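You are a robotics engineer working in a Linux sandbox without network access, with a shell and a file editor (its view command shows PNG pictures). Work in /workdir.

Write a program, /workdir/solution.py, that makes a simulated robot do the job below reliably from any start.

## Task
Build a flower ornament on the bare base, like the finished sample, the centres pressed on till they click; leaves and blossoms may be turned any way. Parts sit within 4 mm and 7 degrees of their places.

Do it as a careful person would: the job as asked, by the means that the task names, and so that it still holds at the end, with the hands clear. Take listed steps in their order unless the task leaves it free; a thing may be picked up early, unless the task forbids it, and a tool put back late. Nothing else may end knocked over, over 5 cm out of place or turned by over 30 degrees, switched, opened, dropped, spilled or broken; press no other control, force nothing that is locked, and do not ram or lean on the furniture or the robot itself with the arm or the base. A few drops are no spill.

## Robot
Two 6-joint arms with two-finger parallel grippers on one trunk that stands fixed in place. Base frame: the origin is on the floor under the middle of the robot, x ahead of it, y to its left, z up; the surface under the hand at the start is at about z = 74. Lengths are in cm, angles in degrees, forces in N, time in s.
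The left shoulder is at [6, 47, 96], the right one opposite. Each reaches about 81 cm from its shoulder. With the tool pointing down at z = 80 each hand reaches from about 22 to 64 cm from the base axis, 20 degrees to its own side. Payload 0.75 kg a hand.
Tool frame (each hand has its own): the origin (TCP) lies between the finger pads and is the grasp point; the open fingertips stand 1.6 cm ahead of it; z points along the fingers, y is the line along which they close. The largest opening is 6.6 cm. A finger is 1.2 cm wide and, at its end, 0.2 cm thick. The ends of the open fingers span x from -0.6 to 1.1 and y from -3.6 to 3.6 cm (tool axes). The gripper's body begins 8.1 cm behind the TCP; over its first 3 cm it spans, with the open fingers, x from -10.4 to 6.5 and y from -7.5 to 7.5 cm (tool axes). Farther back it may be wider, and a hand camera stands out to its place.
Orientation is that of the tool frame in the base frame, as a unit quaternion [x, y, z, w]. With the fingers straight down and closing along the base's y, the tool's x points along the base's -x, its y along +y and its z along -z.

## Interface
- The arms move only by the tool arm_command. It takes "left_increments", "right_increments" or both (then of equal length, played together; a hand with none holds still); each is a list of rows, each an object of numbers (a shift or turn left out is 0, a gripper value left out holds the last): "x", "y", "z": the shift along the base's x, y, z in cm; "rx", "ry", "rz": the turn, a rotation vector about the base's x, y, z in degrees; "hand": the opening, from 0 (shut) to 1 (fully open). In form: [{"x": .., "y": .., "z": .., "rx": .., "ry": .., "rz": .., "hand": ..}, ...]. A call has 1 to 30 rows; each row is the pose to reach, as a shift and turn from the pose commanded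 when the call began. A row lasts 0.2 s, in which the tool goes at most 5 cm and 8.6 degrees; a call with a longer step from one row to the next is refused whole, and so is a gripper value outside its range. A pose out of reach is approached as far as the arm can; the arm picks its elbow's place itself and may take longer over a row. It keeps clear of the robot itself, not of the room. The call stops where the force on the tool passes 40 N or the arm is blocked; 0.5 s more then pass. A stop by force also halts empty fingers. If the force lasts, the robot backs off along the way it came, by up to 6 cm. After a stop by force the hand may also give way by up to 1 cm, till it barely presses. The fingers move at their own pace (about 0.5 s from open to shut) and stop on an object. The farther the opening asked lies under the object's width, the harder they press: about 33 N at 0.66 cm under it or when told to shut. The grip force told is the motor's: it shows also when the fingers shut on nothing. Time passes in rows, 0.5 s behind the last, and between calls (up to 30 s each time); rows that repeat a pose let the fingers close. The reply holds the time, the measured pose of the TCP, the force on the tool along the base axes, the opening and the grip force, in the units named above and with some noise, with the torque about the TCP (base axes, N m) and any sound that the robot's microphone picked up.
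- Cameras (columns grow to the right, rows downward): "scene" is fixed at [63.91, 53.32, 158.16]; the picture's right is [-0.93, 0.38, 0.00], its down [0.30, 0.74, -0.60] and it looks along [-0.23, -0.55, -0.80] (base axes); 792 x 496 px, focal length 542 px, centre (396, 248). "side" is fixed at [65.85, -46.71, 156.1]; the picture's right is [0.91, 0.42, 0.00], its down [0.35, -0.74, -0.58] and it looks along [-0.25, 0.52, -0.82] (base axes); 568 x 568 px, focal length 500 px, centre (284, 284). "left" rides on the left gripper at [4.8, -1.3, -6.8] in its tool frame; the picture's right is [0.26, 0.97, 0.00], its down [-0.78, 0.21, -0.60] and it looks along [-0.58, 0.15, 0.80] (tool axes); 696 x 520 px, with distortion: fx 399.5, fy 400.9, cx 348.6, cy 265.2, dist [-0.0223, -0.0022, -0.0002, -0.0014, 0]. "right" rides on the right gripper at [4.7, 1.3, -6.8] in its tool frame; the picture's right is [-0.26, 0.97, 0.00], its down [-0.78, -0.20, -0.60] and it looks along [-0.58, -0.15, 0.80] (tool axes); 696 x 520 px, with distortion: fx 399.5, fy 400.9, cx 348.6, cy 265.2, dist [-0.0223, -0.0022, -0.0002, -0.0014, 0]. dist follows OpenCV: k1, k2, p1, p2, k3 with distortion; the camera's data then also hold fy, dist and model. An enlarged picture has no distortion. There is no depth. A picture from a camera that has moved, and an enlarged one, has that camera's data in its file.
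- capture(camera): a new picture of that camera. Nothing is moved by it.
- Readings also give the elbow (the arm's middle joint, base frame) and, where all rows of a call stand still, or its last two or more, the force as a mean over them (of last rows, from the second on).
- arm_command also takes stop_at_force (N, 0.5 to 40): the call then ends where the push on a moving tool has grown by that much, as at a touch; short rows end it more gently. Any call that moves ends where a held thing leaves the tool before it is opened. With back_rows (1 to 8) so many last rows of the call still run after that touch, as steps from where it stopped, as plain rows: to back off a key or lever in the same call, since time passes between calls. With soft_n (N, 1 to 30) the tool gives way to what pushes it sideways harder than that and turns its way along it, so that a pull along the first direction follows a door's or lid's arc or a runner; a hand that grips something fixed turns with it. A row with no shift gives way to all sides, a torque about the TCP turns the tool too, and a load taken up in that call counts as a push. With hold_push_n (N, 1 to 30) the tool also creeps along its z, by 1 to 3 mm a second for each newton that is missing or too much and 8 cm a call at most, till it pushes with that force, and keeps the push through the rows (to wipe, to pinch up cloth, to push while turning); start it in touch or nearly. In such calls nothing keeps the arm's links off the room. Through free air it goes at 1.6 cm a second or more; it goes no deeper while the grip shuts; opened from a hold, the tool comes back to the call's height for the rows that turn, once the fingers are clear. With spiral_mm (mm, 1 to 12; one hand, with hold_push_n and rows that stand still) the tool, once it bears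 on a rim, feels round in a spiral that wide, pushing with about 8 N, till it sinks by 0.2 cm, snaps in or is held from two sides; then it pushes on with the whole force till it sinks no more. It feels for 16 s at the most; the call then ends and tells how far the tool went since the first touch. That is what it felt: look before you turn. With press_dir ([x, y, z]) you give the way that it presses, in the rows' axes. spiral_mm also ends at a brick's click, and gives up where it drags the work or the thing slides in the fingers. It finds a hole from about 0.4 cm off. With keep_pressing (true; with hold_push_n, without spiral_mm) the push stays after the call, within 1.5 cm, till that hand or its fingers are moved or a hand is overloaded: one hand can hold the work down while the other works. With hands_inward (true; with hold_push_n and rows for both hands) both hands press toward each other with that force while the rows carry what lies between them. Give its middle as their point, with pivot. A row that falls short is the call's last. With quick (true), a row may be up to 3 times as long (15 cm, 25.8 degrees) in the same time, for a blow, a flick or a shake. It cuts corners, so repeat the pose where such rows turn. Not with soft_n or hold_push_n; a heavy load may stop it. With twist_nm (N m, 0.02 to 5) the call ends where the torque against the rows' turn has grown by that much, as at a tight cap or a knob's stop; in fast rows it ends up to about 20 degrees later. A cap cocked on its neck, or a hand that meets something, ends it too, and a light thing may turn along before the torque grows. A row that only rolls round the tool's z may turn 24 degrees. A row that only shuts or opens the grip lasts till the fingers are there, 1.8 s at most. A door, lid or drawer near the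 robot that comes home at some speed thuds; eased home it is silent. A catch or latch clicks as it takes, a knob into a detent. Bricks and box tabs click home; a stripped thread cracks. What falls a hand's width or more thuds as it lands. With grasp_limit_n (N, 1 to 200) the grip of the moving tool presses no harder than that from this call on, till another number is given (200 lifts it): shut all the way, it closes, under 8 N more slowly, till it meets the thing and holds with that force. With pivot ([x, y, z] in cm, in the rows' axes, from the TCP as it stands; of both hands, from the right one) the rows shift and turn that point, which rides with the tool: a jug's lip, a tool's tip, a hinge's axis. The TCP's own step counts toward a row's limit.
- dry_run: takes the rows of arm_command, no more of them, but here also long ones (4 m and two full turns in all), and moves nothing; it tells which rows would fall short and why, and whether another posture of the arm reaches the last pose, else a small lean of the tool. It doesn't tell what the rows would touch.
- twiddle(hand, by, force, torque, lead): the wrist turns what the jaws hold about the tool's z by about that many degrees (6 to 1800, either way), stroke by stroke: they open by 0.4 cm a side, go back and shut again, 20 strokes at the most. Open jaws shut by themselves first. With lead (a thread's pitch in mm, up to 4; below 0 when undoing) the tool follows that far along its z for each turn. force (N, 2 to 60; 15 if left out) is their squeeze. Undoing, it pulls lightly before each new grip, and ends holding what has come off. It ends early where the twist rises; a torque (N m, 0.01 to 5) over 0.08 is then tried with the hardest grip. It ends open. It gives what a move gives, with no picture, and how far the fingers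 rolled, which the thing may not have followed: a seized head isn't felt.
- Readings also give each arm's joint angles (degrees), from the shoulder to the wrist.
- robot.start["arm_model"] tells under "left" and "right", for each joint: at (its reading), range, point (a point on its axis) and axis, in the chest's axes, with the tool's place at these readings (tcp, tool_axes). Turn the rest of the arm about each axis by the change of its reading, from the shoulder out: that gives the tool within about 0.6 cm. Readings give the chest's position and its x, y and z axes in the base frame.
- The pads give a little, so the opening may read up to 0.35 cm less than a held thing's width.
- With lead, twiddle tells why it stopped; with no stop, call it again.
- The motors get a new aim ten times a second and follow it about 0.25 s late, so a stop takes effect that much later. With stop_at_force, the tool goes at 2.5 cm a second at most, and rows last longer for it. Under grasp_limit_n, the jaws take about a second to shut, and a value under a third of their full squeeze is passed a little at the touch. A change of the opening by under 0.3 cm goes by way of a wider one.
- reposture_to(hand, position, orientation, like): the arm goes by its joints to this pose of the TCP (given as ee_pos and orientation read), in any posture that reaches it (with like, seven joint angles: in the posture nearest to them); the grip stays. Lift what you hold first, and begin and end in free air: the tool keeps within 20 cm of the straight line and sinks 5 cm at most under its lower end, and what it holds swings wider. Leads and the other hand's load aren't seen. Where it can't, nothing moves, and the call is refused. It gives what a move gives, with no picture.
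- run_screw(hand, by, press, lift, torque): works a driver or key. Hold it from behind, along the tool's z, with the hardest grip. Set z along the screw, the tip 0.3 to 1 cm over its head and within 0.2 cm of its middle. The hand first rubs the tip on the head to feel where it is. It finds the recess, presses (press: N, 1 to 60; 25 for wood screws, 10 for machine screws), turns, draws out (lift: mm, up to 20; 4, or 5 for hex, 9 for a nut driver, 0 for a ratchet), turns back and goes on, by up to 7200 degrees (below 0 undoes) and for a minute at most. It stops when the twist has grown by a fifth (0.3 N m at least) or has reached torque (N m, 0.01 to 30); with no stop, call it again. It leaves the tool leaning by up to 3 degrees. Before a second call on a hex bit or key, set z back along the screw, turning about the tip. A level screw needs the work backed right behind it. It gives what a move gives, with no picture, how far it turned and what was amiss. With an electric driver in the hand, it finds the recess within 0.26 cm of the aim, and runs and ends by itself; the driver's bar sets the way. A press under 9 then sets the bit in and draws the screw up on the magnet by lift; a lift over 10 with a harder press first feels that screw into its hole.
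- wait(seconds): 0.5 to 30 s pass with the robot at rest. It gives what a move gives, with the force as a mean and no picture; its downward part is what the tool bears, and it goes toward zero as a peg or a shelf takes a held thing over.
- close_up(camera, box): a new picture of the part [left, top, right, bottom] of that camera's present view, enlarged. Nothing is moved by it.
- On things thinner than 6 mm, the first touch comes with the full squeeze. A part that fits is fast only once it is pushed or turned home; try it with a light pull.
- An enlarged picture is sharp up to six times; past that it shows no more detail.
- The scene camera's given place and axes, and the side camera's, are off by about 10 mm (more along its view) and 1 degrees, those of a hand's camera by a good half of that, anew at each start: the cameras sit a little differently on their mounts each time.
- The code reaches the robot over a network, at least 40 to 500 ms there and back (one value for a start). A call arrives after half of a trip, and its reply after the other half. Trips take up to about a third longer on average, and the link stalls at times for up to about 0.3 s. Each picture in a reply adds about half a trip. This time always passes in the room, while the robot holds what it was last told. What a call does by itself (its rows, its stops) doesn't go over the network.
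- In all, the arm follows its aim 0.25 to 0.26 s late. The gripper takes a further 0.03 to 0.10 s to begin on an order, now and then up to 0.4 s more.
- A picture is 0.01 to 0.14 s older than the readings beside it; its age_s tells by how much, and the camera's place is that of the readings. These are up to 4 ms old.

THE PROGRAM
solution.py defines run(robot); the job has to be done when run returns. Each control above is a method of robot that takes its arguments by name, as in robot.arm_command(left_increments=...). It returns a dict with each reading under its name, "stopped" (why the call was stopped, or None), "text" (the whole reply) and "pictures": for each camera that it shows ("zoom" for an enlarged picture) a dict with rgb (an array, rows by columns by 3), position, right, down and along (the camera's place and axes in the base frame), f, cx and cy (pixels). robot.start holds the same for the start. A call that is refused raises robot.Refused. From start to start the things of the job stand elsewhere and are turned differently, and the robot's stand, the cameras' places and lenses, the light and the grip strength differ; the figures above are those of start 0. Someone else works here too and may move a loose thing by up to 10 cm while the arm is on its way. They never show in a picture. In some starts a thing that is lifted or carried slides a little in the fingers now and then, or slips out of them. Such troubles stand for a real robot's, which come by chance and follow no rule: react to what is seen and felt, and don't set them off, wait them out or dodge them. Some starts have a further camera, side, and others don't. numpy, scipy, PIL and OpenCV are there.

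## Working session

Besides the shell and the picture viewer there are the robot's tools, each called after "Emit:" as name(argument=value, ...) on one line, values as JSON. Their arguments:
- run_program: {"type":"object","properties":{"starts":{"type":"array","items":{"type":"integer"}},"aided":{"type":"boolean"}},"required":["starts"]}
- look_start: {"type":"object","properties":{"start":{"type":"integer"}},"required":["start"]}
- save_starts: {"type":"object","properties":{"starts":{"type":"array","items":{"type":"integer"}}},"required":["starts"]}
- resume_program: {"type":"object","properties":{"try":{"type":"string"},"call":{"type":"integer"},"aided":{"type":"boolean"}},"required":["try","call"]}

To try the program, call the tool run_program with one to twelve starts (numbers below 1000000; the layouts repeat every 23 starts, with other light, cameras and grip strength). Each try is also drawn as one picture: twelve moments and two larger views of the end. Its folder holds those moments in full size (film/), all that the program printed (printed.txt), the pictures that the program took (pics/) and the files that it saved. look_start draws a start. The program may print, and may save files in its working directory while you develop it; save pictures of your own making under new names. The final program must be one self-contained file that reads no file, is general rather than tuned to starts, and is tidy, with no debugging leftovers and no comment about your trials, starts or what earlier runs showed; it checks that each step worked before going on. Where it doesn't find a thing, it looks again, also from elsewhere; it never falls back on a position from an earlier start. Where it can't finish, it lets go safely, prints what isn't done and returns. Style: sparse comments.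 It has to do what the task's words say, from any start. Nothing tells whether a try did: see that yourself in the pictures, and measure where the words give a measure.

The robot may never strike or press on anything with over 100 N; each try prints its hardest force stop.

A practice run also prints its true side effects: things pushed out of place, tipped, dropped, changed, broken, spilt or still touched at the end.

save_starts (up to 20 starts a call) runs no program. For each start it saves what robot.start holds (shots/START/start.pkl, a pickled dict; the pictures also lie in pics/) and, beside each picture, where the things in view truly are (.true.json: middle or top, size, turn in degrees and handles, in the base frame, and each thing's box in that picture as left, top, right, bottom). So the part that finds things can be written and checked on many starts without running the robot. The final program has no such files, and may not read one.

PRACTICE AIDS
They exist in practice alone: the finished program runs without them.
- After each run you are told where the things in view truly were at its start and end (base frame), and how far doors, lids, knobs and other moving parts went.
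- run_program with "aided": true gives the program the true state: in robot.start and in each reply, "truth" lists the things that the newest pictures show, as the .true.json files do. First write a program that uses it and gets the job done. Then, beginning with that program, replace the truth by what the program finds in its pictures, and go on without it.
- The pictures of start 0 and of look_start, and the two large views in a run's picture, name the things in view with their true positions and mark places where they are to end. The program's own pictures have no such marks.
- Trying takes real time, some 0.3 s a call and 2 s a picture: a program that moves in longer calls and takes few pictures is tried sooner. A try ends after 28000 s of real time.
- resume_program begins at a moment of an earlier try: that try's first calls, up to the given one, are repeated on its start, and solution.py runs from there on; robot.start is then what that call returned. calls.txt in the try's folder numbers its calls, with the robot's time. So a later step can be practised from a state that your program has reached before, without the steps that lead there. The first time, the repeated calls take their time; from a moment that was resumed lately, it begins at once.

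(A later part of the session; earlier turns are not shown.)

```bash
cd /workdir && cat src/55_bench.py
```

```text
# ---------------------------------------------------------------- what is on the table

SURE = 0.8
KIT = {**{("blossom", colour): 1 for _, _, colour in FLOWERS}, **{("heart", colour): 1 for _, colour in HEARTS},
       ("leaf", "green"): len(FLOWERS), ("centre", "yellow"): len(FLOWERS)}


class Bench:
    """The cameras, the arms, and all that is known of the things on the table."""

    def __init__(self, robot):
        self.robot, self.lenses = robot, robot.start["pictures"]
        self.arms = [Arm(robot, hand) for hand in HANDS]
        self.gain = {name: white_balance(picture) for name, picture in self.lenses.items()}
        self.fixed = {name: Body(camera_pose(p), doubt(1.2, 1.2)) for name, p in self.lenses.items() if name not in HANDS}
        self.base, self.stand = None, Body(pose([0, 0, 77.3]), shape=STAND)
        self.pegs, self.sample, self.sockets, self.parts, self.tried, self.foreign = [], [], [], [], [], []
        self.lookouts, self.last_seen = {arm: lookouts(arm) for arm in self.arms}, None

    def other(self, arm):
        return self.arms[arm is self.arms[0]]

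    def loose(self):
        return [part for part in self.parts if part.parent is None]

    def things(self):
        return [self.stand] + ([self.base] if self.base else []) + self.pegs + self.sample + self.sockets + self.parts

    def look(self, eye, points=None):
        """A view from an arm or from a fixed camera, enlarged on these points."""
        riding = isinstance(eye, Arm)
        name = eye.hand if riding else eye
        lens = self.lenses[name]
        size = np.array(lens["rgb"].shape[1::-1])
        low, width = np.zeros(2), size
        if points is not None:
            local = apply(inverse(eye.T @ eye.mount if riding else self.fixed[eye].T), points)
            uv = [lens["cx"], lens["cy"]] + lens["f"] * local[:, :2] / np.maximum(local[:, 2:], 1)
            uv = np.clip(uv, 0, size)
            width = np.clip((np.ptp(uv, axis=0) / size).max(), 1 / 6, 1) * size
            low = np.clip((uv.min(0) + uv.max(0) - width) / 2, 0, size - width)
        picture = self.robot.close_up(camera=name, box=[int(v) for v in (*low, *(low + width))])["pictures"]["zoom"]
        if riding:
            eye.read = camera_pose(picture) @ inverse(eye.nominal_mount)
        blockers = self.blockers()
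        return View(picture, Body(eye.mount, None, eye.frame) if riding else self.fixed[eye], self.gain[name], blockers)

    def blockers(self):
        arms = [body for arm in self.arms for body in arm.bodies()]
        return arms + [Twin(body) if any(body is arm.held for arm in self.arms) else body for body in self.things()]

    # moving

    def room(self, arm, opening=None, without=(), alone=False, other_also_at=(), finished=False):
        other, bodies = self.other(arm), self.things() + (ornament(self.base.T)[1:] if finished else [])
        bodies = [body for body in bodies if body is not arm.held and body not in without]
        balls = np.zeros((0, 4)) if alone else np.vstack([arm_balls(other, q, 1.0) for q in (other.joints, *other_also_at)])
        load = None if arm.held is None or arm.held in without else arm.held.shape.balls.copy()
        if load is not None:
            load[:, :3] = apply(arm.held.local, load[:, :3])
        return Room(arm, bodies, balls, arm.opening if opening is None else opening, load)

    def travel(self, arm, joints, opening=None, rest=2):
        """Takes an arm to a posture, clear of all things; the other arm makes way if it has to."""
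        self.make_way(arm, [joints])
        for attempt in range(2):
            way = self.room(arm, max(arm.opening, opening or 0)).route(arm.joints, joints)
            if way is not None:
                return arm.follow([q for via in way for q in (via, via)] + [joints], opening, rest)
            if attempt == 0:
                self.park(self.other(arm))
        raise Failed("no free way")

    def make_way(self, arm, postures):
        """Parks the other arm if it stands near one of these postures."""
        other = self.other(arm)
        mine, others = np.vstack([arm_balls(arm, q, 0) for q in postures]), arm_balls(other, other.joints, 0)
        if (np.linalg.norm(mine[:, None, :3] - others[:, :3], axis=2) - mine[:, 3:] - others[:, 3]).min() < 2.5:
            self.park(other)

    def park(self, arm):
        home = rest_posture(arm)
        if np.abs(arm.joints - home).max() > 0.15:
            way = self.room(arm).route(arm.joints, home)
            if way is None:
                raise Failed("no free way")
            arm.follow([q for via in way for q in (via, via)] + [home])

    # finding the base, and learning the arms' errors from it

    def find_base(self, views):
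        """Tells the bare base from the sample by its flowers, and its front from its back by its holes."""
        about, slabs = pose(R=yawed(180)), []
        for eye, wide in views:
            for guess in slab_guesses(wide):
                view = self.look(eye, apply(guess, BASE.cloud * [1.3, 1.8, 1]))
                view.camera, view.blockers = Body(view.camera.T), []
                slab = Body(guess, doubt((2, 2, 1), (1.2, 1.2, 6)), None, BASE, "clay")
                scan(view, slab, 3, range(-9, 10, 3))
                fit([(view, slab)], (1, 0.6, 0.4, 0.25, 0.15))
                flowers, T = max(((bloom(wide, T), T) for T in (slab.T, slab.T @ about)), key=lambda pair: pair[0])
                if flowers < 0.3:
                    slab.local = slab.prior = max(slab.T, slab.T @ about, key=lambda T: hole_darkness(view, T))
                    fit([(view, slab)], (0.25, 0.15, 0.1))
                    T = slab.T
                share, length = agreement(view, slab)
                slabs.append((share * min(length, 80), flowers, pose([*T[:2, 3], TABLE], yawed(heading(T[:3, 0]))), view))
                log("slab", eye if isinstance(eye, str) else eye.hand, T[:3, 3], heading(T[:3, 0]), share, length, flowers)  #D
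        slabs.sort(key=lambda slab: -slab[0])
        sample = next((T for score, flowers, T, _ in slabs if flowers >= 0.3 and score > 12), None)
        if sample is not None:
            self.sample = ornament(sample)
        bare = [T for score, flowers, T, _ in slabs if flowers < 0.3 and score > 32
                and (sample is None or flat(T[:3, 3] - sample[:3, 3]) > 9)]
        return bare[0] if bare else None

    def set_base(self, T):
        if self.base is None:
            self.base = Body(T, None, None, BASE, "clay")
            self.pegs = [Body(pose([*peg, BASE_TOP]), None, self.base, PEG, "wood") for peg, _ in HEARTS]
        self.base.local, self.base.prior = T.copy(), T.copy()

    def register(self, view, covariance, radius):
        """Fits the view's camera to the base; tells whether the base was well seen."""
        camera, view.camera = view.camera, Body(view.camera.T, covariance)
        base = Body(self.base.T, None, None, BASE, "clay")
        blockers, view.blockers = view.blockers, [b for b in view.blockers if b is not self.base]
        if camera.parent:
            view.blockers = [Body(inverse(camera.local), None, view.camera, b.shape) for b in blockers if b.parent is camera.parent]
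        scan(view, base, radius)
        fit([(view, base)], (1.2, 0.8, 0.5, 0.3, 0.15, 0.08, 0.05))
        share, length = agreement(view, base)
        log("  register", share, length)  #D
        view.blockers = blockers
        if share < 0.6 or length < 25:
            view.camera = camera
        return view.camera is not camera

    def calibrate(self):
        """Shows the base to each hand camera from many postures; gives those views."""
        calibration, views = Calibration(self.arms, self.base.T), []
        for arm in self.arms:
            pictures, good = [], 0
            for joints in base_lookouts(self.lookouts[arm], self.base.T, arm.joints):
                self.travel(arm, joints)
                view = self.look(arm)
                pictures.append(view.picture)
                views.append((view, arm, arm.read, arm.q))
                if self.register(view, doubt(2, 4), 6 if good < 3 else 2.5):
                    calibration.add_view(arm, view.picture, view.camera)
                    good += 1
                view.cache.clear()
                if len(pictures) % 4 == 0:
                    share, camera = fit_fingers(arm, pictures, arm.opening)
                    log("  fingers", share)  #D
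                    if share > 0.5:
                        calibration.add_fingers(arm, camera)
                if good:
                    left = calibration.solve()
                    log("  left", left)  #D
                    self.set_base(calibration.base)
                if good >= 7 and len(pictures) % 4 == 0 and arm in calibration.fingers:
                    break
            log("fix", np.degrees(arm.fix[:10]), arm.fix[10:13], np.degrees(arm.fix[13:]))  #D
            self.park(arm)
            if good < 4:
                raise Failed(f"the {arm.hand} camera did not make out the base")
        for view, arm, read, q in views:
            frame = Body(arm.true(read, q))
            view.camera, view.blockers = Body(arm.mount, None, frame), [Body(np.eye(4), None, frame, gripper(arm.opening))]
        return [view for view, *_ in views]

    # finding the loose parts

    def taken(self, place):
        """Whether a place lies under the base or the sample."""
        return any(np.all(np.abs(apply(inverse(slab.T), place)[:2]) < [14.5, 5.8]) for slab in [self.base] + self.sample[:1])

    def lying_at(self, place):
        return [p for p in self.loose() if p.flat and flat(p.T[:3, 3] - place) < 1.6 + 0.5 * p.shape.radius]

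    def lacking(self, least=SURE):
        """The flat parts of the kit that are not all known as surely as this."""
        return [sort for sort, count in KIT.items()
                if count > sum((p.kind, p.colour) == sort and (p.score > least or p.parent is not None) for p in self.parts)]

    def plain(self, view):
        """The view with its camera held fast, and only the arms and the tall things in its way."""
        view = copy.copy(view)
        view.camera = Body(view.camera.T)
        view.blockers = [b for b in view.blockers if b.shape.balls.size == 0] + [b for b in self.things() if b.parent or not b.flat]
        return view

    def detect(self, view):
        """Adds the lacking flat parts that a view shows."""
        view = self.plain(view)
        for kind, colour in self.lacking():
            spots = np.reshape(spots_of(view, kind, colour), (-1, 3))
            for spot, behind in zip(spots, hidden(view, None, spots + 0.7 * UP)):
                px = view.f / view.project(spot)[1]
                tried = sum(c == colour and flat(at - spot) < 1.5 and px < 1.4 * then for c, at, then in self.tried)
                known = any(p.score > SURE for p in self.lying_at(spot)) or any(c == colour and flat(at - spot) < 1.2 for c, at in self.foreign)
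                if behind or known or tried >= 3 or self.taken(spot):
                    continue
                self.tried.append((colour, spot, px))
                part = recognise(view, kind, colour, spot)
                near = self.lying_at(part.T[:3, 3])
                if part.score > max([0.5] + [p.score for p in near]):
                    self.parts = [p for p in self.parts if p not in near] + [part]
        view.cache.clear()

    def confirm(self):
        """Takes a closer look at the doubtful parts, and drops those that are more than the kit has."""
        for part in [p for p in self.loose() if p.flat and p.score <= SURE and (p.kind, p.colour) in self.lacking()]:
            place, scores = part.T[:3, 3], []
            for eye in self.fixed:
                if part.score <= SURE and not hidden(View(self.lenses[eye], self.fixed[eye], 1, self.blockers()), part, place[None] + UP)[0]:
                    view = self.plain(self.look(eye, place + corners(-4 * np.ones(3), 4 * np.ones(3))))
                    closer = recognise(view, part.kind, part.colour, place)
                    show("confirm", view, [closer])  #D
                    scores.append(closer.score)
                    part.score = max(scores)
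        for sort, count in KIT.items():
            ranked = sorted((p for p in self.parts if (p.kind, p.colour) == sort), key=lambda p: -p.score - (p.parent is not None))
            self.parts = [p for p in self.parts if p not in ranked[count:] and (p.score > 0.4 or p.parent)]

    def detect_stems(self, views):
        """Replaces the stems that are taken to stand in the rack by those that the views show."""
        lengths = [n for n in STEMS if not any(p.length == n and p.parent for p in self.parts)]
        self.parts = [p for p in self.parts if p.parent or not p.length]
        found = []
        for spot in stem_spots(views):
            if self.taken(spot):
                continue
            ends = spot + np.outer([BASE_TOP, 16], UP)
            best = sorted((v for v in views if v.inside(v.project(ends)[0], 5).all() and v.project(ends)[1].min() > 5),
                          key=lambda v: -np.linalg.norm(np.subtract(*v.project(ends)[0])))[:4]
            best = [copy.copy(view) for view in best]
            for view in best:
                view.camera = Body(view.camera.T, doubt(0.1, 0.1))
                view.blockers = [Body(pose(spot), shape=SOCKET), self.base] + [b for b in view.blockers if b.shape.balls.size == 0]
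            for length in lengths if best else ():
                stem = Part("stem", "green", pose(spot + FOOT * UP), length)
                fit([(view, stem) for view in best], (0.5, 0.3, 0.2, 0.1))
                stem.score = mean_agreement(best, stem)[0]
                log("  stem", spot, length, stem.T[:2, 3], stem.score, len(best))  #D
                found.append(stem)
            for view in best:
                view.cache.clear()
        for stem in sorted(found, key=lambda s: -s.score):
            if stem.score > 0.45 and not any(p.length and (p.length == stem.length or flat(p.T[:3, 3] - stem.T[:3, 3]) < 2.5) for p in self.parts):
                self.parts.append(stem)
        stems = [p.T[:3, 3] * [1, 1, 0] + TABLE * UP for p in self.loose() if p.length]
        if len(stems) > 1:
            along = heading(stems[0] - max(stems, key=lambda p: flat(p - stems[0])))
            self.sockets = [Body(pose(p, yawed(along)), shape=SOCKET) for p in stems]

    def tiles(self, near):
        """Enlarged views that together cover the table, as far as the fixed cameras see it."""
        for x, y in sorted(itertools.product((32, 61), (-28, 0, 28)), key=lambda tile: flat(tile - near[:2])):
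            for name in self.fixed:
                yield self.look(name, np.array([(x + i * 18, y + j * 17.5, TABLE) for i in (-1, 1) for j in (-1, 1)]))

    def sweep(self, near):
        """Views of the hand cameras that cover the table twice over, beginning around a place."""
        spots = table_grid(2.5, 72).reshape(-1, 3) + UP
        spots = spots[np.abs(spots[:, 1]) < 38]
        worth = 0.15 + np.exp(-(np.linalg.norm(spots - near, axis=1) / 14) ** 2)
        options = [(arm, joints, *in_sight(camera, spots)) for arm in self.arms for joints, camera in self.lookouts[arm]]
        for _ in range(16):
            gains = [worth @ (seen * ramp(far, 55, 32)) for _, _, seen, far in options]
            arm, joints, seen, far = options.pop(int(np.argmax(gains)))
            if self.room(arm, alone=True).clearance(joints) > 3:
                self.travel(arm, joints)
                view = self.look(arm)
                worth[seen & (far < 45) & ~hidden(view, None, spots)] *= 0.2
                yield view

    def search(self, near, found):
        """Looks over the table, with the fixed cameras and then from the hands, till what is wanted is found."""
        self.tried = []
        for arm in self.arms:
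            self.park(arm)
        for view in itertools.chain(self.tiles(near), self.sweep(near)):
            self.detect(view)
            if found():
                break
        for arm in self.arms:
            self.park(arm)
        self.confirm()

    def search_stems(self):
        views = [self.look(name) for name in self.fixed]
        views += itertools.islice(self.sweep(self.sockets[0].T[:3, 3] if self.sockets else self.base.T[:3, 3]), 5)
        self.detect_stems(views)

    def survey(self):
        for arm in self.arms:
            self.park(arm)
        wide = [(name, self.look(name)) for name in self.fixed]
        T = self.find_base(wide)
        for arm in self.arms * 2:
            if T is None:
                self.travel(arm, base_lookouts(self.lookouts[arm], pose([50, 0, TABLE]), arm.joints)[1 + len(wide)])
                wide.append((arm, self.look(arm)))
                T = self.find_base(wide[-1:])
                self.park(arm)
        if T is None:
            raise Failed("the bare base was not found")
        self.set_base(T)
        views = self.calibrate()
        for name in self.fixed:
            view = self.look(name, apply(self.base.T, BASE.cloud * [1.4, 2, 1]))
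            if self.register(view, doubt(1.2, 1.2), 5):
                self.fixed[name].local = view.camera.T
        self.detect_stems(views + [view for eye, view in wide if eye in self.fixed])
        for view in views:
            self.detect(view)
        self.confirm()
        if self.lacking():
            self.search(self.base.T[:3, 3], lambda: not self.lacking(0.7))


def ornament(T):
    """The bodies of a finished ornament at this pose."""
    bodies = [Body(T, shape=BASE)] + [Body(T @ pose([*peg, BASE_TOP]), shape=SHAPES["heart"]) for peg, _ in HEARTS]
    for hole, length, _ in FLOWERS:
        bodies.append(Body(T @ pose([*hole, FOOT]), shape=STEMS[length]))
        bodies += [Body(T @ pose([*hole, FOOT + length - down]), shape=SHAPES[kind])
                   for kind, down in (("blossom", COLLAR), ("blossom", SHOULDER), ("centre", SHOULDER - BLOSSOM_HEIGHT))]
    return bodies


def lookouts(arm):
    """Postures high over the table, each with its camera's pose."""
    found = []
    for far, side, height, tilt, turned in itertools.product(range(26, 70, 8), range(-10, 101, 12), (97, 104), (-20, 0, 20, 40), (-35, 0, 35)):
        azimuth = arm.kin.side * side
        place = arm.kin.shoulder * [1, 1, 0] + far * toward(azimuth) + height * UP
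        if place[0] < 18 or place[0] > 60 or abs(place[1]) > 45:
            continue
        T = pose(place, tool_axes(azimuth + turned, tilt))
        joints = arm.kin.solve(T)
        if ease(arm.kin, joints) > -1.2:
            found.append((joints, T @ arm.mount))
    return found


def in_sight(camera, points):
    """Which points a hand camera shows, clear of its own hand, and how far off they are."""
    local = apply(inverse(camera), points)
    x, y = (local[..., k] / np.maximum(local[..., 2], 0.1) for k in (0, 1))
    return (np.abs(x) < 0.82) & (y > -0.6) & (y < 0.1), np.linalg.norm(local, axis=-1)


def base_lookouts(postures, base, now):
    """Postures that show the base and differ as much as they can, in batches of four that are quick to visit."""
    points, pool = apply(base, BASE.cloud), []
    for joints, camera in postures:
        seen, far = in_sight(camera, points)
        if seen.mean() > 0.7 and far.mean() < 46:
            pool.append(joints)
    chosen = [min(pool, key=lambda q: np.abs(q - np.mean(pool, 0)).sum())]
    while len(chosen) < 12:
        chosen.append(max(pool, key=lambda q: min(np.linalg.norm((q - c) * [2, 2, 2, 1, 1, 0.5]) for c in chosen)))
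    tour = chosen[:1]
    for batch in (chosen[1:8], chosen[8:]):
        while batch:
            tour.append(batch.pop(int(np.argmin([np.abs(q - tour[-1]).max() for q in batch]))))
    return tour
```

```bash
cd /workdir && cat src/60_planning.py src/80_job.py
```

```text
# ---------------------------------------------------------------- choosing how to hold and to place

PAD = np.array([0.55, 0, 1.35])
FINGER_ENDS = np.array([(0.92, 0, 1.66), (-0.08, 0, 1.66)])
NEVER = -50.0
Way = collections.namedtuple("Way", "merit arm hold tilt to")


def ranked(ways):
    return sorted((way for way in ways if way.merit > NEVER), key=lambda way: -way.merit)


class Seat:
    """A place for a part: its pose on the base, on a stem's seat or on the table, how far it slides on, and how far in a close fit."""

    def __init__(self, kind, colour, on, local, travel, length=None):
        self.kind, self.colour, self.on, self.local, self.travel, self.length = kind, colour, on, local, travel, length
        self.part, self.after, self.turns = None, None, kind != "heart" and on is not None
        self.rim = travel - SHOULDER * (kind == "leaf" and on is not None)

    @property
    def host(self):
        return self.on.part if isinstance(self.on, Seat) else self.on

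    @property
    def T(self):
        return self.local if self.on is None else (self.host or self.on).T @ self.local

    def takes(self, part):
        return part.seat is None and (part.kind, part.colour, part.length) == (self.kind, self.colour, self.length)

    def __str__(self):
        if isinstance(self.on, Seat):
            return f"the {self.kind} on {self.on}"
        return f"the {self.length} cm stem" if self.length else f"the {self.colour} {self.kind}"


def seats_on(base):
    seats = [Seat("heart", colour, base, pose([*peg, BASE_TOP]), PEG_TOP - BASE_TOP) for peg, colour in HEARTS]
    for hole, length, colour in FLOWERS:
        stem = Seat("stem", "green", base, pose([*hole, FOOT]), BASE_TOP - FOOT, length)
        seats += [stem, Seat("leaf", "green", stem, pose([0, 0, length - COLLAR]), COLLAR),
                  Seat("blossom", colour, stem, pose([0, 0, length - SHOULDER]), SHOULDER),
                  Seat("centre", "yellow", stem, pose([0, 0, length - SHOULDER + BLOSSOM_HEIGHT]), SHOULDER - BLOSSOM_HEIGHT)]
        for before, seat in zip(seats[-4:], seats[-3:]):
            seat.after = before
    return seats


def holds(part):
    """Ways to take hold: the direction of approach in the part's frame, where along it the pads touch, and a merit."""
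    if part.kind == "blossom":
        return [(36 * k, 0.57 * (-1) ** k, 0.0) for k in range(10)]
    if part.kind == "leaf":
        return [(end + off, 0.0, -min(2.5, (off / 35) ** 2)) for end in (0, 180) for off in (0, 14, -14, 27, -27, 38, -38, 50, -50, 63, -63, 77, -77, 90)]
    if part.kind == "heart":
        ways = ((90, 0.64, 10), (-90, -0.64, 10), (42, -0.39, 14), (138, -0.39, 14), (-138, 0.39, 14), (-42, 0.39, 14))
        return ([(along + k * play, at, -0.8 * abs(k)) for along, at, play in ways for k in (0, 1, -1)]
                + [(end + off, 0.0, -3.0) for end in (0, 180) for off in (-16, 16, 68, -68)])
    return [(along, 0.0, 0.0) for along in range(0, 360, 12)]


def tilts(part):
    """How the fingers may lean, each with its merit."""
    if part.length:
        return [(tilt, -((tilt - 40) / 45) ** 2) for tilt in (15, 27, 38, 47, 55, 63, 72, 82)]
    return [(tilt, -((tilt - 24) / 24) ** 2) for tilt in (0, 10, 19, 26, 32, 37, 42, 48)]


def grasp(part, hold, tilt):
    """The tool's pose in the part's frame, and the width between the fingers."""
    along, at, _ = hold
    R = tool_axes(along, tilt)
    if part.length:
        return pose((part.length - 3.7) * UP - R @ PAD, R), 1.17
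    across = np.vstack(part.shape.pieces) @ R[:, 1]
    place = at * toward(along) + (across.max() + across.min()) / 2 * R[:, 1] - R @ PAD
    place[2] = (0.3 if part.kind == "centre" else 0.16) - (FINGER_ENDS @ R[2]).min()
    return pose(place, R), float(np.ptp(across))


def opening_for(width):
    return min(6.6, width + 1.4)


def merit(room, T, near=None):
    """How good a pose is to work in: 0 at best, under NEVER where it will not do."""
    joints = room.arm.kin.solve(T, near)
    comfort = ease(room.arm.kin, joints)
    if comfort < NEVER:
        return comfort
    gap = room.clearance(joints, working=True)
    return -99.0 if gap < 0.1 else comfort - 2.5 * ramp(gap, 1.3, 0.1) ** 2


def lookout_over(room, T):
    """A posture back from a grasp, from which the hand camera shows the part."""
    along = toward(heading(T[:3, 1]) - 90)
    slope = np.degrees(np.arctan2(-T[2, 2], T[:3, 2] @ along)) - 36
    for more, far in ((22, 7.5), (36, 7.5), (10, 7.5), (48, 7.5), (30, 5.0), (55, 5.0)):
        rise = np.radians(slope + more)
        joints = room.arm.kin.solve(shifted(T, far * (np.sin(rise) * UP - np.cos(rise) * along)), room.arm.kin.solve(T))
        if ease(room.arm.kin, joints, 0) > NEVER and room.clearance(joints) > 0.8:
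            return joints


class Planner:
    """Weighs the ways in which one part can be taken to its seat."""

    def __init__(self, bench, part, seat):
        self.bench, self.part, self.seat = bench, part, seat
        self.rooms, self.grasps = {}, {}

    def grasp(self, hold, tilt):
        if (hold, tilt) not in self.grasps:
            self.grasps[hold, tilt] = grasp(self.part, hold, tilt)
        return self.grasps[hold, tilt]

    def room(self, arm, width, seat=None, finished=False):
        key = (arm, round(width, 1), seat if seat and seat.on else None, finished)
        if key not in self.rooms:
            without = [self.part] + own_bodies(self.bench, seat)
            self.rooms[key] = self.bench.room(arm, opening_for(width), without, alone=True, finished=finished)
        return self.rooms[key]

    def taking(self, arm, hold, tilt, T, finished):
        """The merit of a hold on the part at a pose, as things stand or with the ornament finished."""
        inside, width = self.grasp(hold, tilt)
        room = self.room(arm, width, None, finished)
        value = merit(room, T @ inside)
        if value > NEVER:
            value = min(value, merit(room, shifted(T @ inside, 3 * UP)))
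        return value if value > NEVER and lookout_over(room, T @ inside) is not None else -99.0

    def putting(self, arm, hold, tilt, seat):
        inside, width = self.grasp(hold, tilt)
        return placement(self.room(arm, width, seat), inside, seat)[0]

    def takings(self, finished=False):
        """For each arm and tilt, the best few holds on the part where it is; the best of all first."""
        ways = []
        for arm, (tilt, liking) in itertools.product(self.bench.arms, tilts(self.part)):
            found = [(self.taking(arm, hold, tilt, self.part.T, finished) + hold[2] + liking, hold) for hold in holds(self.part)]
            ways += [Way(value, arm, hold, tilt, None) for value, hold in sorted(found, reverse=True)[:6 if self.part.kind == "heart" else 1]]
        return ranked(ways)

    def direct(self, takings):
        return ranked(Way(way.merit + self.putting(way.arm, way.hold, way.tilt, self.seat), *way[1:4], self.seat) for way in takings)

    def ways(self):
        """Ways to the seat, or to a stop on the way there; the best first."""
        takings = self.takings()
        ways = self.direct(takings)
        return ways if ways and ways[0].merit > -3.2 else ranked(ways + self.relays(takings))

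    def relays(self, takings):
        last = ranked(Way(self.putting(arm, hold, tilt, self.seat) + hold[2] + liking, arm, hold, tilt, self.seat) for arm in self.bench.arms
                      for tilt, liking in tilts(self.part) for hold in holds(self.part)[:1 if self.seat.turns else None])[:4]
        ways = []
        for stop in self.stops() if last and takings else ():
            there = ranked(Way(way.merit + self.putting(way.arm, way.hold, way.tilt, stop), *way[1:4], stop) for way in takings[:10])
            if there:
                on = max(way.merit + self.taking(way.arm, hold, way.tilt, stop.T, stop.on is None) + hold[2] * self.seat.turns
                         for way in last for hold in (holds(self.part) if self.seat.turns else [way.hold]))
                ways.append(there[0]._replace(merit=0.6 * (there[0].merit + on) - 2.2 if on > NEVER else on))
        return ranked(ways)

    def stops(self):
        """Places to put the part down on the way: empty holes for a stem, free spots on the table for the others."""
        bench, part = self.bench, self.part
        if part.length:
            stems = [p.T[:3, 3] for p in bench.parts if p.length]
            stops = [Seat("stem", "green", bench.base, pose([*hole, FOOT]), BASE_TOP - FOOT, part.length) for hole, n, _ in FLOWERS if n != part.length]
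            return [stop for stop in stops if min(flat(stop.T[:3, 3] - at) for at in stems) > 2]
        balls = balls_of([body for body in bench.things() if body is not part])
        grid = table_grid(1.0).reshape(-1, 3)
        grid = grid[(grid[:, 0] > 22) & (grid[:, 0] < 58) & (np.abs(grid[:, 1]) < 25)]
        gap = np.array([(np.linalg.norm(balls[:, :2] - spot[:2], axis=1) - balls[:, 3]).min() for spot in grid]) - part.shape.radius
        worth = np.where(gap > 1, np.minimum(gap, 3.5) - 0.1 * np.linalg.norm((grid[:, :2] - [30, 0]) * [0.7, 1], axis=1), -99)
        spots = []
        while len(spots) < 6 and worth.max() > NEVER:
            spots.append(grid[np.argmax(worth)])
            worth[np.linalg.norm(grid - spots[-1], axis=1) < 7] = -99
        turns = {"heart": range(0, 360, 20), "leaf": range(0, 180, 15), "blossom": (0, 12, 24), "centre": (0,)}[part.kind]
        stops = [Seat(part.kind, part.colour, None, pose(spot, yawed(yaw)), 0.0) for spot in spots for yaw in turns]
        for stop in stops:
            stop.turns = part.kind == "centre"
        return stops


def own_bodies(bench, seat):
    """What the fingers straddle or just clear, by design, when they work at a seat."""
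    if seat is None or seat.on is None:
        return []
    if seat.kind == "heart":
        return [min(bench.pegs, key=lambda peg: flat(peg.T[:3, 3] - seat.T[:3, 3]))]
    return [p for p in bench.parts if p is seat.host or (p.parent is seat.host and seat.host is not bench.base and seat.host)]


def placement(room, inside, seat):
    """The merit of the best turn for a part on its seat, and that turn; inside is the tool's pose in the part's frame."""
    T, best = seat.T, (-99.0, 0.0)
    natural = radial(room.arm, T[:3, 3]) + 90 - heading((T @ inside)[:3, 1])
    for yaw in natural + np.arange(-72, 73, 9) if seat.turns else (0.0,):
        tool = T @ pose(R=yawed(yaw)) @ inside
        value = merit(room, tool)
        if value > best[0]:
            near = room.arm.kin.solve(tool)
            value = min([value] + [merit(room, shifted(tool, up * UP), near) for up in (seat.travel / 2 + 0.5, seat.travel + 2)])
            best = max(best, (value, yaw))
    return best


# ---------------------------------------------------------------- the job

class Job:
    def __init__(self, bench):
        self.bench, self.seats = bench, seats_on(bench.base)

    def move(self, part, way):
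        log("MOVE", part, part.T[:3, 3], way.merit, way.arm.hand, way.hold, way.tilt, "to", way.to if way.to in self.seats else way.to.T[:3, 3])  #D
        take(self.bench, way.arm, part, way.hold, way.tilt)
        put(self.bench, way.arm, way.to)
        part.handy = True
        if way.to in self.seats:
            part.seat, way.to.part = way.to, part

    def clear_the_way(self):
        """Brings nearer the parts that the flowers would shut off."""
        for part in self.bench.loose():
            seat = next((seat for seat in self.seats if seat.part is None and seat.takes(part)), None)
            if part.flat and not part.handy and seat:
                planner = Planner(self.bench, part, seat)
                part.handy = any(way.merit > -2.5 for way in planner.takings(finished=True))
                for way in [] if part.handy else planner.relays(planner.takings())[:1]:
                    self.move(part, way)

    def candidates(self, seat):
        """The parts that could go on a seat; they are sought if none is known."""
        def known():
            return [part for part in self.bench.parts if seat.takes(part)]

        if seat.length and not known():
            self.bench.search_stems()
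        elif not known() or self.bench.last_seen is not None:
            near, self.bench.last_seen = self.bench.last_seen, None
            self.bench.search(self.bench.base.T[:3, 3] if near is None else near, lambda: not self.bench.lacking(0.7))
        return known()

    def fill(self, seat):
        """One go toward filling a seat; tells whether there was anything to try."""
        parts = self.candidates(seat)
        if seat.length:
            self.clear_the_way()
        options = [(way, part) for part in parts for way in Planner(self.bench, part, seat).ways()[:1]]
        if options:
            way, part = max(options, key=lambda option: option[0].merit)
            self.move(part, way)
        else: log("NO WAY", seat, [p.T[:3, 3] for p in parts])  #D
        return bool(options)

    def order(self):
        """Hearts first, then any stem that needs an empty hole to change hands in, then the flowers from short to tall."""
        def rank(seat):
            planners = [Planner(self.bench, part, seat) for part in self.bench.parts if seat.length and seat.takes(part)]
            return 0 if seat.kind == "heart" else 1 if any(not planner.direct(planner.takings()) for planner in planners) else 2

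        return sorted(self.seats, key=rank)

    def build(self):
        for seat in self.order() * 3:
            for _ in range(5):
                if seat.part or (seat.after and not seat.after.part):
                    break
                try:
                    if not self.fill(seat):
                        break
                except (Failed, self.bench.robot.Refused) as error:
                    log("FAILED", error)  #D
                    print(f"Trying again: {error}.")
                    free_hands(self.bench)


def free_hands(bench):
    """Puts down what is still held after a failure."""
    for arm in bench.arms:
        part = arm.held
        if part is None:
            continue
        arm.grip(0)
        if arm.opening < 0.4:
            forget(bench, part, "has slipped out")
            continue
        room = bench.room(arm, opening_for(arm.opening), [part], alone=True)
        stops = [(placement(room, inverse(part.local), stop)[0], stop) for stop in Planner(bench, part, None).stops()]
        stop = max(stops, key=lambda pair: pair[0])[1]
        bench.travel(arm, arm.kin.solve(shifted(stop.T @ pose(R=yawed(placement(room, inverse(part.local), stop)[1])) @ inverse(part.local), 2 * UP)))
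        arm.descend(shifted(arm.T, -2.2 * UP), 2.2, rise=False)
        release(bench, arm, stop)
        forget(bench, part, "was put down")


def run(robot):
    bench, job = Bench(robot), None
    try:
        bench.survey()
        for p in bench.parts: log("part", p, p.T[:2, 3], heading(p.T[:3, 0]), p.score)  #D
        job = Job(bench)
        job.build()
        for arm in bench.arms:
            bench.park(arm)
    except (Failed, robot.Refused) as error:
        print(f"Gave up: {error}.")
    left = [str(seat) for seat in job.seats if seat.part is None] if job else ["the whole ornament"]
    print("Not done: " + ", ".join(left) + "." if left else "The ornament is finished.")
```

```bash
cd /workdir && cat src/70_handling.py; cat devtail.py; cat build.py ed.py
```

```text
# ---------------------------------------------------------------- taking a part

def forget(bench, part, why):
    """Strikes out a part that is not where it was taken to be, and gives the failure to raise."""
    bench.parts.remove(part)
    bench.last_seen = part.T[:3, 3] * [1, 1, 0] + TABLE * UP
    for arm in bench.arms:
        arm.held = None if arm.held is part else arm.held
    return Failed(f"{part} {why}")


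def locate(bench, arm, part, radius, earlier=()):
    """Fits a part that is not held to a new picture of the hand camera."""
    view = bench.look(arm)
    if radius:
        scan(view, part, radius, (0, -12, 12) if PERIOD[part.kind] else (0,))
    matches = fit([(view, part)], (0.5, 0.3, 0.2, 0.12, 0.08, 0.05), earlier)
    share, length = agreement(view, part)
    log("  locate", part.kind, part.T[:3, 3], heading(part.T[:3, 0]), share, length, likelihood(view, part), "anchor", difference(arm.anchor.prior, arm.anchor.T)[:3])  #D
    show("locate", view, [part])  #D
    if share < 0.55 or length < 2 * part.shape.radius ** 0.5:
        raise forget(bench, part, "is not where it was")
    if part.kind == "centre" and radius and likelihood(view, part) < 0.6:
        bench.foreign.append((part.colour, part.T[:3, 3]))
        raise forget(bench, part, "is something else")
    view.cache.clear()
    return matches


def check_hold(bench, arm, play):
    """Measures how the held part sits in the fingers; it may have shifted by so many cm."""
    part, before = arm.held, arm.held.local
    if arm.opening < 0.4:
        raise forget(bench, part, "is not in the fingers")
    view = bench.look(arm)
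    part.assume(before, doubt(play, (12 * play, 12 * play, 40 * play)))
    scan(view, part, 3 * play, np.arange(-60, 61, 10) * (1 if part.kind == "leaf" else 0.4) if PERIOD[part.kind] else (0,))
    fit([(view, part)], (0.4, 0.25, 0.15, 0.08, 0.05))
    share, length = agreement(view, part)
    log("  hold", arm.opening, difference(before, part.local) * [1, 1, 1, 57, 57, 57], share, length)  #D
    show("hold", view, [part])  #D
    if share < 0.5:
        part.local = before
        raise Failed(f"{part} does not sit in the fingers as it should")


def take(bench, arm, part, hold, tilt):
    inside, width = grasp(part, hold, tilt)
    opening, planned = opening_for(width), part.T
    lookout = lookout_over(bench.room(arm, opening, [part], alone=True), planned @ inside)
    bench.make_way(arm, [lookout, arm.kin.solve(planned @ inside)])
    bench.travel(arm, lookout, opening)
    part.assume(part.local, doubt((0.8, 0.8, 0.06), (0.5, 0.5, 10)))
    matches = locate(bench, arm, part, 2.5)
    if flat(part.T[:3, 3] - planned[:3, 3]) > 1.5:
        raise Failed(f"{part} has shifted")

    def goal():
        return inverse(arm.bias) @ part.T @ inside

    arm.slide(shifted(goal(), 2.2 * UP), rest=2)
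    locate(bench, arm, part, 0, matches)
    arm.settle(shifted(goal(), 1.6 * UP), PAD, 0.3, 1.0, tries=2)
    arm.slide(goal(), step=0.4)
    miss = arm.settle(goal(), PAD, 0.25, 0.15, tries=2)
    log("  at part", miss)  #D
    arm.grip(0)
    log("  width", arm.opening, width)  #D
    local = inverse(arm.bias @ arm.T) @ part.T
    depth = BASE_TOP - FOOT if part.length else 0.0
    arm.held, part.parent, part.seat = part, arm.frame, None
    part.local = shifted(local, [0, inverse(inside)[1, 3] - local[1, 3], 0])
    arm.bodies()
    arm.slide(shifted(arm.T, (depth + 2.5) * UP), step=0.6)
    check_hold(bench, arm, 0.25)


# ---------------------------------------------------------------- lining a part up with its seat

def loosen(bodies):
    """Lets the next fit find anew how these parts lean on the base or on each other."""
    for body in bodies:
        if isinstance(body, Part):
            body.assume(body.local, doubt(0.04, (1.5, 1.5, 3)))


class Sighting:
    """Views of a held part and of its seat, fitted together."""

    def __init__(self, bench, arm, seat):
        self.bench, self.arm, self.seat, self.part = bench, arm, seat, arm.held
        self.matches, self.lines, self.eyes, self.stands = [], [], [], []
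        self.fixed = {name: Body(camera.T, doubt(0.3, 0.05)) for name, camera in bench.fixed.items()}
        self.targets = own_bodies(bench, seat) + [bench.base] * (seat.on is bench.base)
        self.part.assume(self.part.local, doubt(0.12, (1.5, 1.5, 3)))
        loosen(self.targets)

    @property
    def mouth(self):
        return apply(self.seat.T, self.seat.travel * UP)

    def frame(self):
        own = apply(self.part.T, self.part.shape.cloud)
        return np.vstack([own, self.mouth + corners(np.array([-3.5, -3.5, -5.5]), np.array([3.5, 3.5, 1]))])

    def promise(self, camera, blockers):
        """From 0 to 1, how much a camera at this pose would show of the part and the seat where they meet."""
        view = View(dict(rgb=np.zeros((300, 400, 0)), f=260, cx=200, cy=150), Body(camera), np.ones(3), blockers)
        view.camera.local = camera @ pose(R=swing(UP, apply(inverse(camera), self.mouth)))
        view.f = 12 * np.linalg.norm(camera[:3, 3] - self.mouth)
        lengths = []
        for bodies, around in (([self.part], self.part.T[:3, 3]), (self.targets, self.mouth)):
            points = np.vstack([outline(view, body, 3.0)[0] for body in bodies])
            lengths.append(0.25 * np.sum(np.linalg.norm(points - around, axis=1) < 3.4))
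        return min(1.0, min(lengths) / 5)

    def look(self, eye):
        """Adds a view to the fit, if it shows both the part and the seat as they should be."""
        view = self.bench.look(eye, None if eye is self.arm else self.frame())
        view.camera = self.fixed.get(eye, view.camera)
        held = Twin(self.part)
        movable = {b.origin: b.local for body in [held, view.camera] + self.targets for b in body.chain()}
        slack = (0.3, 0.2, 0.12, 0.08, 0.05) if eye in self.eyes else (0.8, 0.55, 0.35, 0.2, 0.12, 0.08, 0.05)
        matches = fit([(view, body) for body in [held] + self.targets], slack, self.matches)
        shares, lengths = np.transpose([agreement(view, body) for body in self.targets])
        part_seen, seat_seen = agreement(view, held)[0] > 0.45, shares @ lengths > max(2.5, 0.55 * lengths.sum())
        lower_end = np.prod(agreement(view, held, held.T[:3, 3]))
        show("sight", view, [held] + self.targets)  #D
        rep = (np.array(agreement(view, held)), lower_end, shares, lengths)  #D
        view.cache.clear()
        if part_seen and seat_seen:
            self.matches += matches
        else:
            for body, local in movable.items():
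                body.local = local
        if part_seen and seat_seen and lower_end > 1.5:
            self.lines.append(unit(self.mouth - view.camera.T[:3, 3]))
            self.eyes += [eye] * (eye not in self.eyes)
        log("  sight", getattr(eye, "hand", eye), *rep, part_seen and seat_seen, "off", self.offset(), "hand", difference(self.part.prior, self.part.local) * [1, 1, 1, 57, 57, 57], "lean", np.degrees(self.seat.T[:2, 2]))  #D

    @staticmethod
    def vagueness(lines):
        """How ill these lines of sight fix a level offset: 1 for two at right angles, more for worse."""
        lines = [line for i, line in enumerate(lines) if all(angle_between(line, other) > 8 for other in lines[:i])]
        grip = sum((np.eye(3) - np.outer(line, line) for line in lines), 0.01 * np.eye(3))
        return np.linalg.eigvalsh(np.linalg.inv(grip)[:2, :2])[-1]

    def watcher_posture(self):
        """Where the other hand's camera adds most to what has been seen."""
        bench, mouth, found = self.bench, self.mouth, []
        watcher = bench.other(self.arm)
        lowered = self.arm.kin.solve(shifted(self.arm.T, self.seat.T[:3, 3] - self.part.T[:3, 3]), self.arm.joints)
        room = bench.room(watcher, other_also_at=[q for q in [lowered] if q is not None])
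        postures = [watcher.joints]
        for side, rise, far in itertools.product(range(-60, 61, 15), (14, 26, 38, 50), (22, 30, 40)):
            azimuth = radial(watcher, mouth) + side
            place = mouth + far * (np.sin(np.radians(rise)) * UP - np.cos(np.radians(rise)) * toward(azimuth))
            R = tool_axes(azimuth - 0.3 * side, 66 - rise)
            postures.append(watcher.kin.solve(pose(place - R @ watcher.mount[:3, 3], R)))
        for joints in postures:
            comfort = ease(watcher.kin, joints, 0)
            if comfort > NEVER:
                camera = watcher.kin.forward(joints) @ watcher.mount
                seen, far = in_sight(camera, np.array([mouth, self.part.T[:3, 3]]))
                line = unit(mouth - camera[:3, 3])
                new = all(angle_between(line, mouth - stand) > 10 for stand in self.stands)
                if new and seen.all() and camera[2, 3] > TABLE + 12 and room.clearance(joints) > 2.5:
                    gain = np.log(self.vagueness(self.lines + [line])) if self.lines else 0.0
                    found.append((0.5 * comfort - gain - far[0] / 60 - 0.4 * np.abs(joints - watcher.joints).max(), joints, camera))
        blockers = [b for b in bench.blockers() if b.parent is not watcher.frame and b.shape is not LINK]
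        found = sorted(found, key=lambda way: -way[0])[:25]
        found = [(value + 2.5 * self.promise(camera, blockers), joints) for value, joints, camera in found]
        for _, joints in sorted(found, key=lambda way: -way[0])[:4]:
            if room.route(watcher.joints, joints) is not None:
                return joints

    def gather(self):
        """Looks till the part's offset from its seat is known in both level directions."""
        bench, watcher = self.bench, self.bench.other(self.arm)
        self.look(self.arm)
        for name, camera in self.fixed.items():
            if self.promise(camera.T, bench.blockers()) > 0.7:
                self.look(name)
        for _ in range(3):
            joints = self.watcher_posture() if self.vagueness(self.lines) > 2.5 else None
            if joints is None:
                break
            if np.abs(joints - watcher.joints).max() > 0.01:
                bench.travel(watcher, joints)
            self.stands.append((watcher.T @ watcher.mount)[:3, 3])
            self.look(watcher)
        if not self.lines:
            raise Failed(f"{self.part} could not be seen against its seat")

    def again(self):
        for eye in self.eyes:
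            self.look(eye)

    def offset(self):
        """Where the part is now, in the seat's frame."""
        self.arm.bodies()
        return apply(inverse(self.seat.T), self.part.T[:3, 3])


# ---------------------------------------------------------------- putting a part on

class Insertion(Sighting):
    """Brings a held part down on its seat at a given turn, learning how far from its aim the arm lands."""

    def __init__(self, bench, arm, seat, yaw):
        super().__init__(bench, arm, seat)
        self.yaw, self.trim, self.gain = yaw, np.zeros(3), 0.85

    def goal(self, height):
        """The tool's pose, by the readings, that holds the part in line with its seat and so far over it."""
        return inverse(self.arm.bias) @ self.seat.T @ pose(height * UP, yawed(self.yaw)) @ inverse(self.part.local)

    def dip(self, top, bottom, rise=True, aside=np.zeros(3)):
        """Gives the height over the seat that the part comes down to."""
        goal, end = shifted(self.goal(bottom), aside), self.part.local[:3, 3]
        self.arm.descend(shifted(goal, self.trim), top - bottom, rise)
        miss = (apply(goal, end) - apply(self.arm.T, end)) * [1, 1, bottom > self.seat.rim]
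        self.trim, self.gain = np.clip(self.trim + self.gain * miss, -0.7, 0.7), 0.5
        log("  dip", bottom - self.seat.rim, self.offset() - self.seat.rim * UP, "trim", self.trim, self.arm.force)  #D
        return self.offset()[2]

    def enter(self):
        """Dips the part, more and more to the sides, till it goes in over the rim."""
        rim, over = self.seat.rim, self.seat.travel + 0.65
        self.dip(over + 0.9, over)
        self.again()
        self.dip(over + 0.6, rim + 0.5)
        for attempt in range(9):
            if attempt % 3 == 2:
                self.dip(rim + 1.4, rim + 0.6)
                self.again()
            if self.dip(rim + 0.8, rim - 0.6, aside=0.025 * attempt * (attempt > 2) * toward(137 * attempt)) < rim - 0.3:
                return True
        return False

    def lower(self):
        """Slides the part down in short goes, so that it is not forced where it sticks; gives the height that is left."""
        height = self.offset()[2]
        for _ in range(6):
            before, height = height, self.dip(height, max(-0.25, height - 1.2), rise=False)
            if height < 0.15 or height > before - 0.1:
                break
        return height

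    def click(self):
        """Presses a centre home, taking a new grip if it slides in the fingers."""
        arm = self.arm
        for forces in ((7, 11, 15, 20), (15, 20, 25, 30)):
            if arm.press(forces, "snap"):
                return True
            arm.grip(opening_for(arm.opening))
            arm.settle(self.goal(0.15), PAD, 0.15, 0.1)
            arm.grip(0)
        return False

    def straighten(self):
        """Brings the stem under the held part upright."""
        stem = self.seat.host
        if stem is not self.bench.base:
            stem.local = stem.seat.local @ pose(R=yawed(heading(stem.local[:3, 0])))
            way = (self.seat.T[:3, 3] - apply(self.seat.T, self.offset())) * [1, 1, 0]
            left = self.arm.settle(shifted(self.arm.T, way), self.part.local[:3, 3], 0.22, 0.4, tries=3)
            log("  straighten", way, left)  #D


def release(bench, arm, seat):
    part = arm.held
    arm.bodies()
    T = part.T
    arm.grip(opening_for(arm.opening + 0.1))
    arm.held, part.parent, part.score = None, seat.host, 1.0
    yaw = heading((inverse(seat.T) @ T)[:3, 0])
    part.local = seat.local @ pose(R=yawed(yaw)) if seat.on else pose([*T[:2, 3], TABLE], yawed(heading(T[:3, 0])))
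    arm.slide(shifted(arm.T, (seat.travel + 2) * UP), step=0.6)


def inspect(bench, eyes, part, seat):
    """Checks in new pictures that a part, let go, sits on its seat."""
    bodies = list(dict.fromkeys([part] + own_bodies(bench, seat)))
    loosen(bodies)
    seated = part.local
    part.assume(seated, doubt((0.05, 0.05, 0.3), (2, 2, 6)))
    views = [bench.look(eye, apply(seat.T, corners(np.array([-4, -4, -5]), np.array([4, 4, 2 + (part.length or 0)])))) for eye in eyes]
    for view in views:
        view.camera = view.camera if view.camera.parent else Body(view.camera.T, doubt(0.3, 0.05))
    fit([(view, body) for view in views for body in bodies + [bench.base] * (seat.on is bench.base)], (0.5, 0.3, 0.2, 0.12, 0.08, 0.05))
    (share, length), height = mean_agreement(views, part), difference(seated, part.local)[2]
    log("  inspect", share, length, height, "lean", np.degrees(part.T[:2, 2]), np.degrees(seat.T[:2, 2]), [agreement(view, part) for view in views])  #D
    for view in views: show("inspect", view, bodies)  #D
    if share < 0.3 and length > 3:
        raise forget(bench, part, "did not stay on its seat")
    part.local = shifted(part.local, -height * UP)
    return height < 0.35


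def put(bench, arm, seat):
    part = arm.held
    for attempt in range(3):
        room = bench.room(arm, opening_for(arm.opening), [part] + own_bodies(bench, seat), alone=True)
        value, yaw = placement(room, inverse(part.local), seat)
        if value < NEVER:
            raise Failed(f"{part} can't be put on as it is held")
        seated = seat.T @ pose(R=yawed(yaw)) @ inverse(part.local)
        above = arm.kin.solve(shifted(seated, (seat.travel + 1.6) * UP))
        bench.make_way(arm, [above, arm.kin.solve(seated)])
        bench.travel(arm, above)
        check_hold(bench, arm, 0.15)
        if seat.on is None:
            arm.descend(seat.T @ pose(-0.2 * UP, yawed(yaw)) @ inverse(part.local), 1.8, rise=False)
            return release(bench, arm, seat)
        insertion = Insertion(bench, arm, seat, yaw)
        insertion.gather()
        arm.heard = ""
        if insertion.enter() and insertion.lower() < seat.rim - 0.4:
            if seat.kind == "centre" and not insertion.click():
                print(f"no click was heard from {seat}")
            insertion.straighten()
            release(bench, arm, seat)
            return inspect(bench, list(dict.fromkeys([arm] + insertion.eyes[-1:])), part, seat)
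        arm.slide(insertion.goal(seat.travel + 1.6), step=0.6)
    raise Failed(f"{part} did not go on")


# ---- development only
import pickle, time, traceback
np.set_printoptions(precision=2, suppress=True, linewidth=200)
_LOG = None
_STATE = dict(calls=0, time=0.0, pic=0)
def log(*a):
    global _LOG
    if _LOG is None: _LOG = open('log.txt', 'w')
    print('[%d %.0f]' % (_STATE['calls'], _STATE['time']), *[('%.2f' % x if isinstance(x, (float, np.floating)) else x) for x in a], file=_LOG, flush=True)
def draw(view, bodies, scale=1):
    im = np.clip(view.picture['rgb'] * view.gain * 255, 0, 255).astype(np.uint8)[..., ::-1].copy()
    if scale != 1: im = cv2.resize(im, None, fx=scale, fy=scale, interpolation=cv2.INTER_CUBIC)
    for b in bodies:
        P, uv, n, h = outline(view, b, 5.0)
        for u, k in zip(uv, h): cv2.circle(im, tuple(np.round(((u + .5) * scale - .5) * 16).astype(int).tolist()), 13, (0, 255, 255) if k else (255, 255, 0), -1, cv2.LINE_AA, 4)
    return im
def show(tag, view, bodies):
    import os
    os.makedirs('dbg', exist_ok=True)
    _STATE['pic'] += 1
    cv2.imwrite('dbg/%04d_%03d_%s.jpg' % (_STATE['calls'], _STATE['pic'], tag), draw(view, bodies), [1, 88])
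class Recorder:
    def __init__(self, robot):
        self._r, self.start, self.Refused = robot, robot.start, robot.Refused
        self._f = open('rec.pkl', 'wb'); pickle.dump(robot.start, self._f)
    def __getattr__(self, name):
        def call(**kw):
            r = getattr(self._r, name)(**kw)
            _STATE['calls'] += 1; _STATE['time'] = r.get('time', _STATE['time']); _STATE['last'] = r
            if r.get('truth'): _STATE['truth'] = r['truth']
            slim = dict(r, pictures={k: dict(p, rgb=None) for k, p in r.get('pictures', {}).items()})
            pickle.dump((name, kw, slim), self._f); self._f.flush()
            return r
        return call
_run = run
def run(robot):
    t = time.process_time()
    try: _run(Recorder(robot))
    except Exception: log(traceback.format_exc()); print(traceback.format_exc()[-600:])
    log('cpu', time.process_time() - t)
import glob,sys,re
src=''.join(open(f).read() for f in sorted(glob.glob('/workdir/src/*.py')))
if len(sys.argv)>1 and sys.argv[1]=='final':
    src=''.join(l for l in src.splitlines(True) if not l.rstrip().endswith('#D'))
else:
    for f in sys.argv[1:]: src+=open(f).read()
    src+=open('/workdir/devtail.py').read()
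compile(src,'solution.py','exec')
open('/workdir/solution.py','w').write(src); print(len(src.splitlines()),'lines')
def sub(f,a,b):
    f='/workdir/src/'+[x for x in sorted(__import__('os').listdir('/workdir/src')) if x.startswith(f)][0] if f[0].isdigit() else f
    s=open(f).read(); assert s.count(a)==1,(f,a,s.count(a)); open(f,'w').write(s.replace(a,b))
def between(f,a,b,new):
    f='/workdir/src/'+[x for x in sorted(__import__('os').listdir('/workdir/src')) if x.startswith(f)][0]
    s=open(f).read(); i=s.index(a); j=s.index(b,i) if b else len(s); open(f,'w').write(s[:i]+new+s[j:])
```

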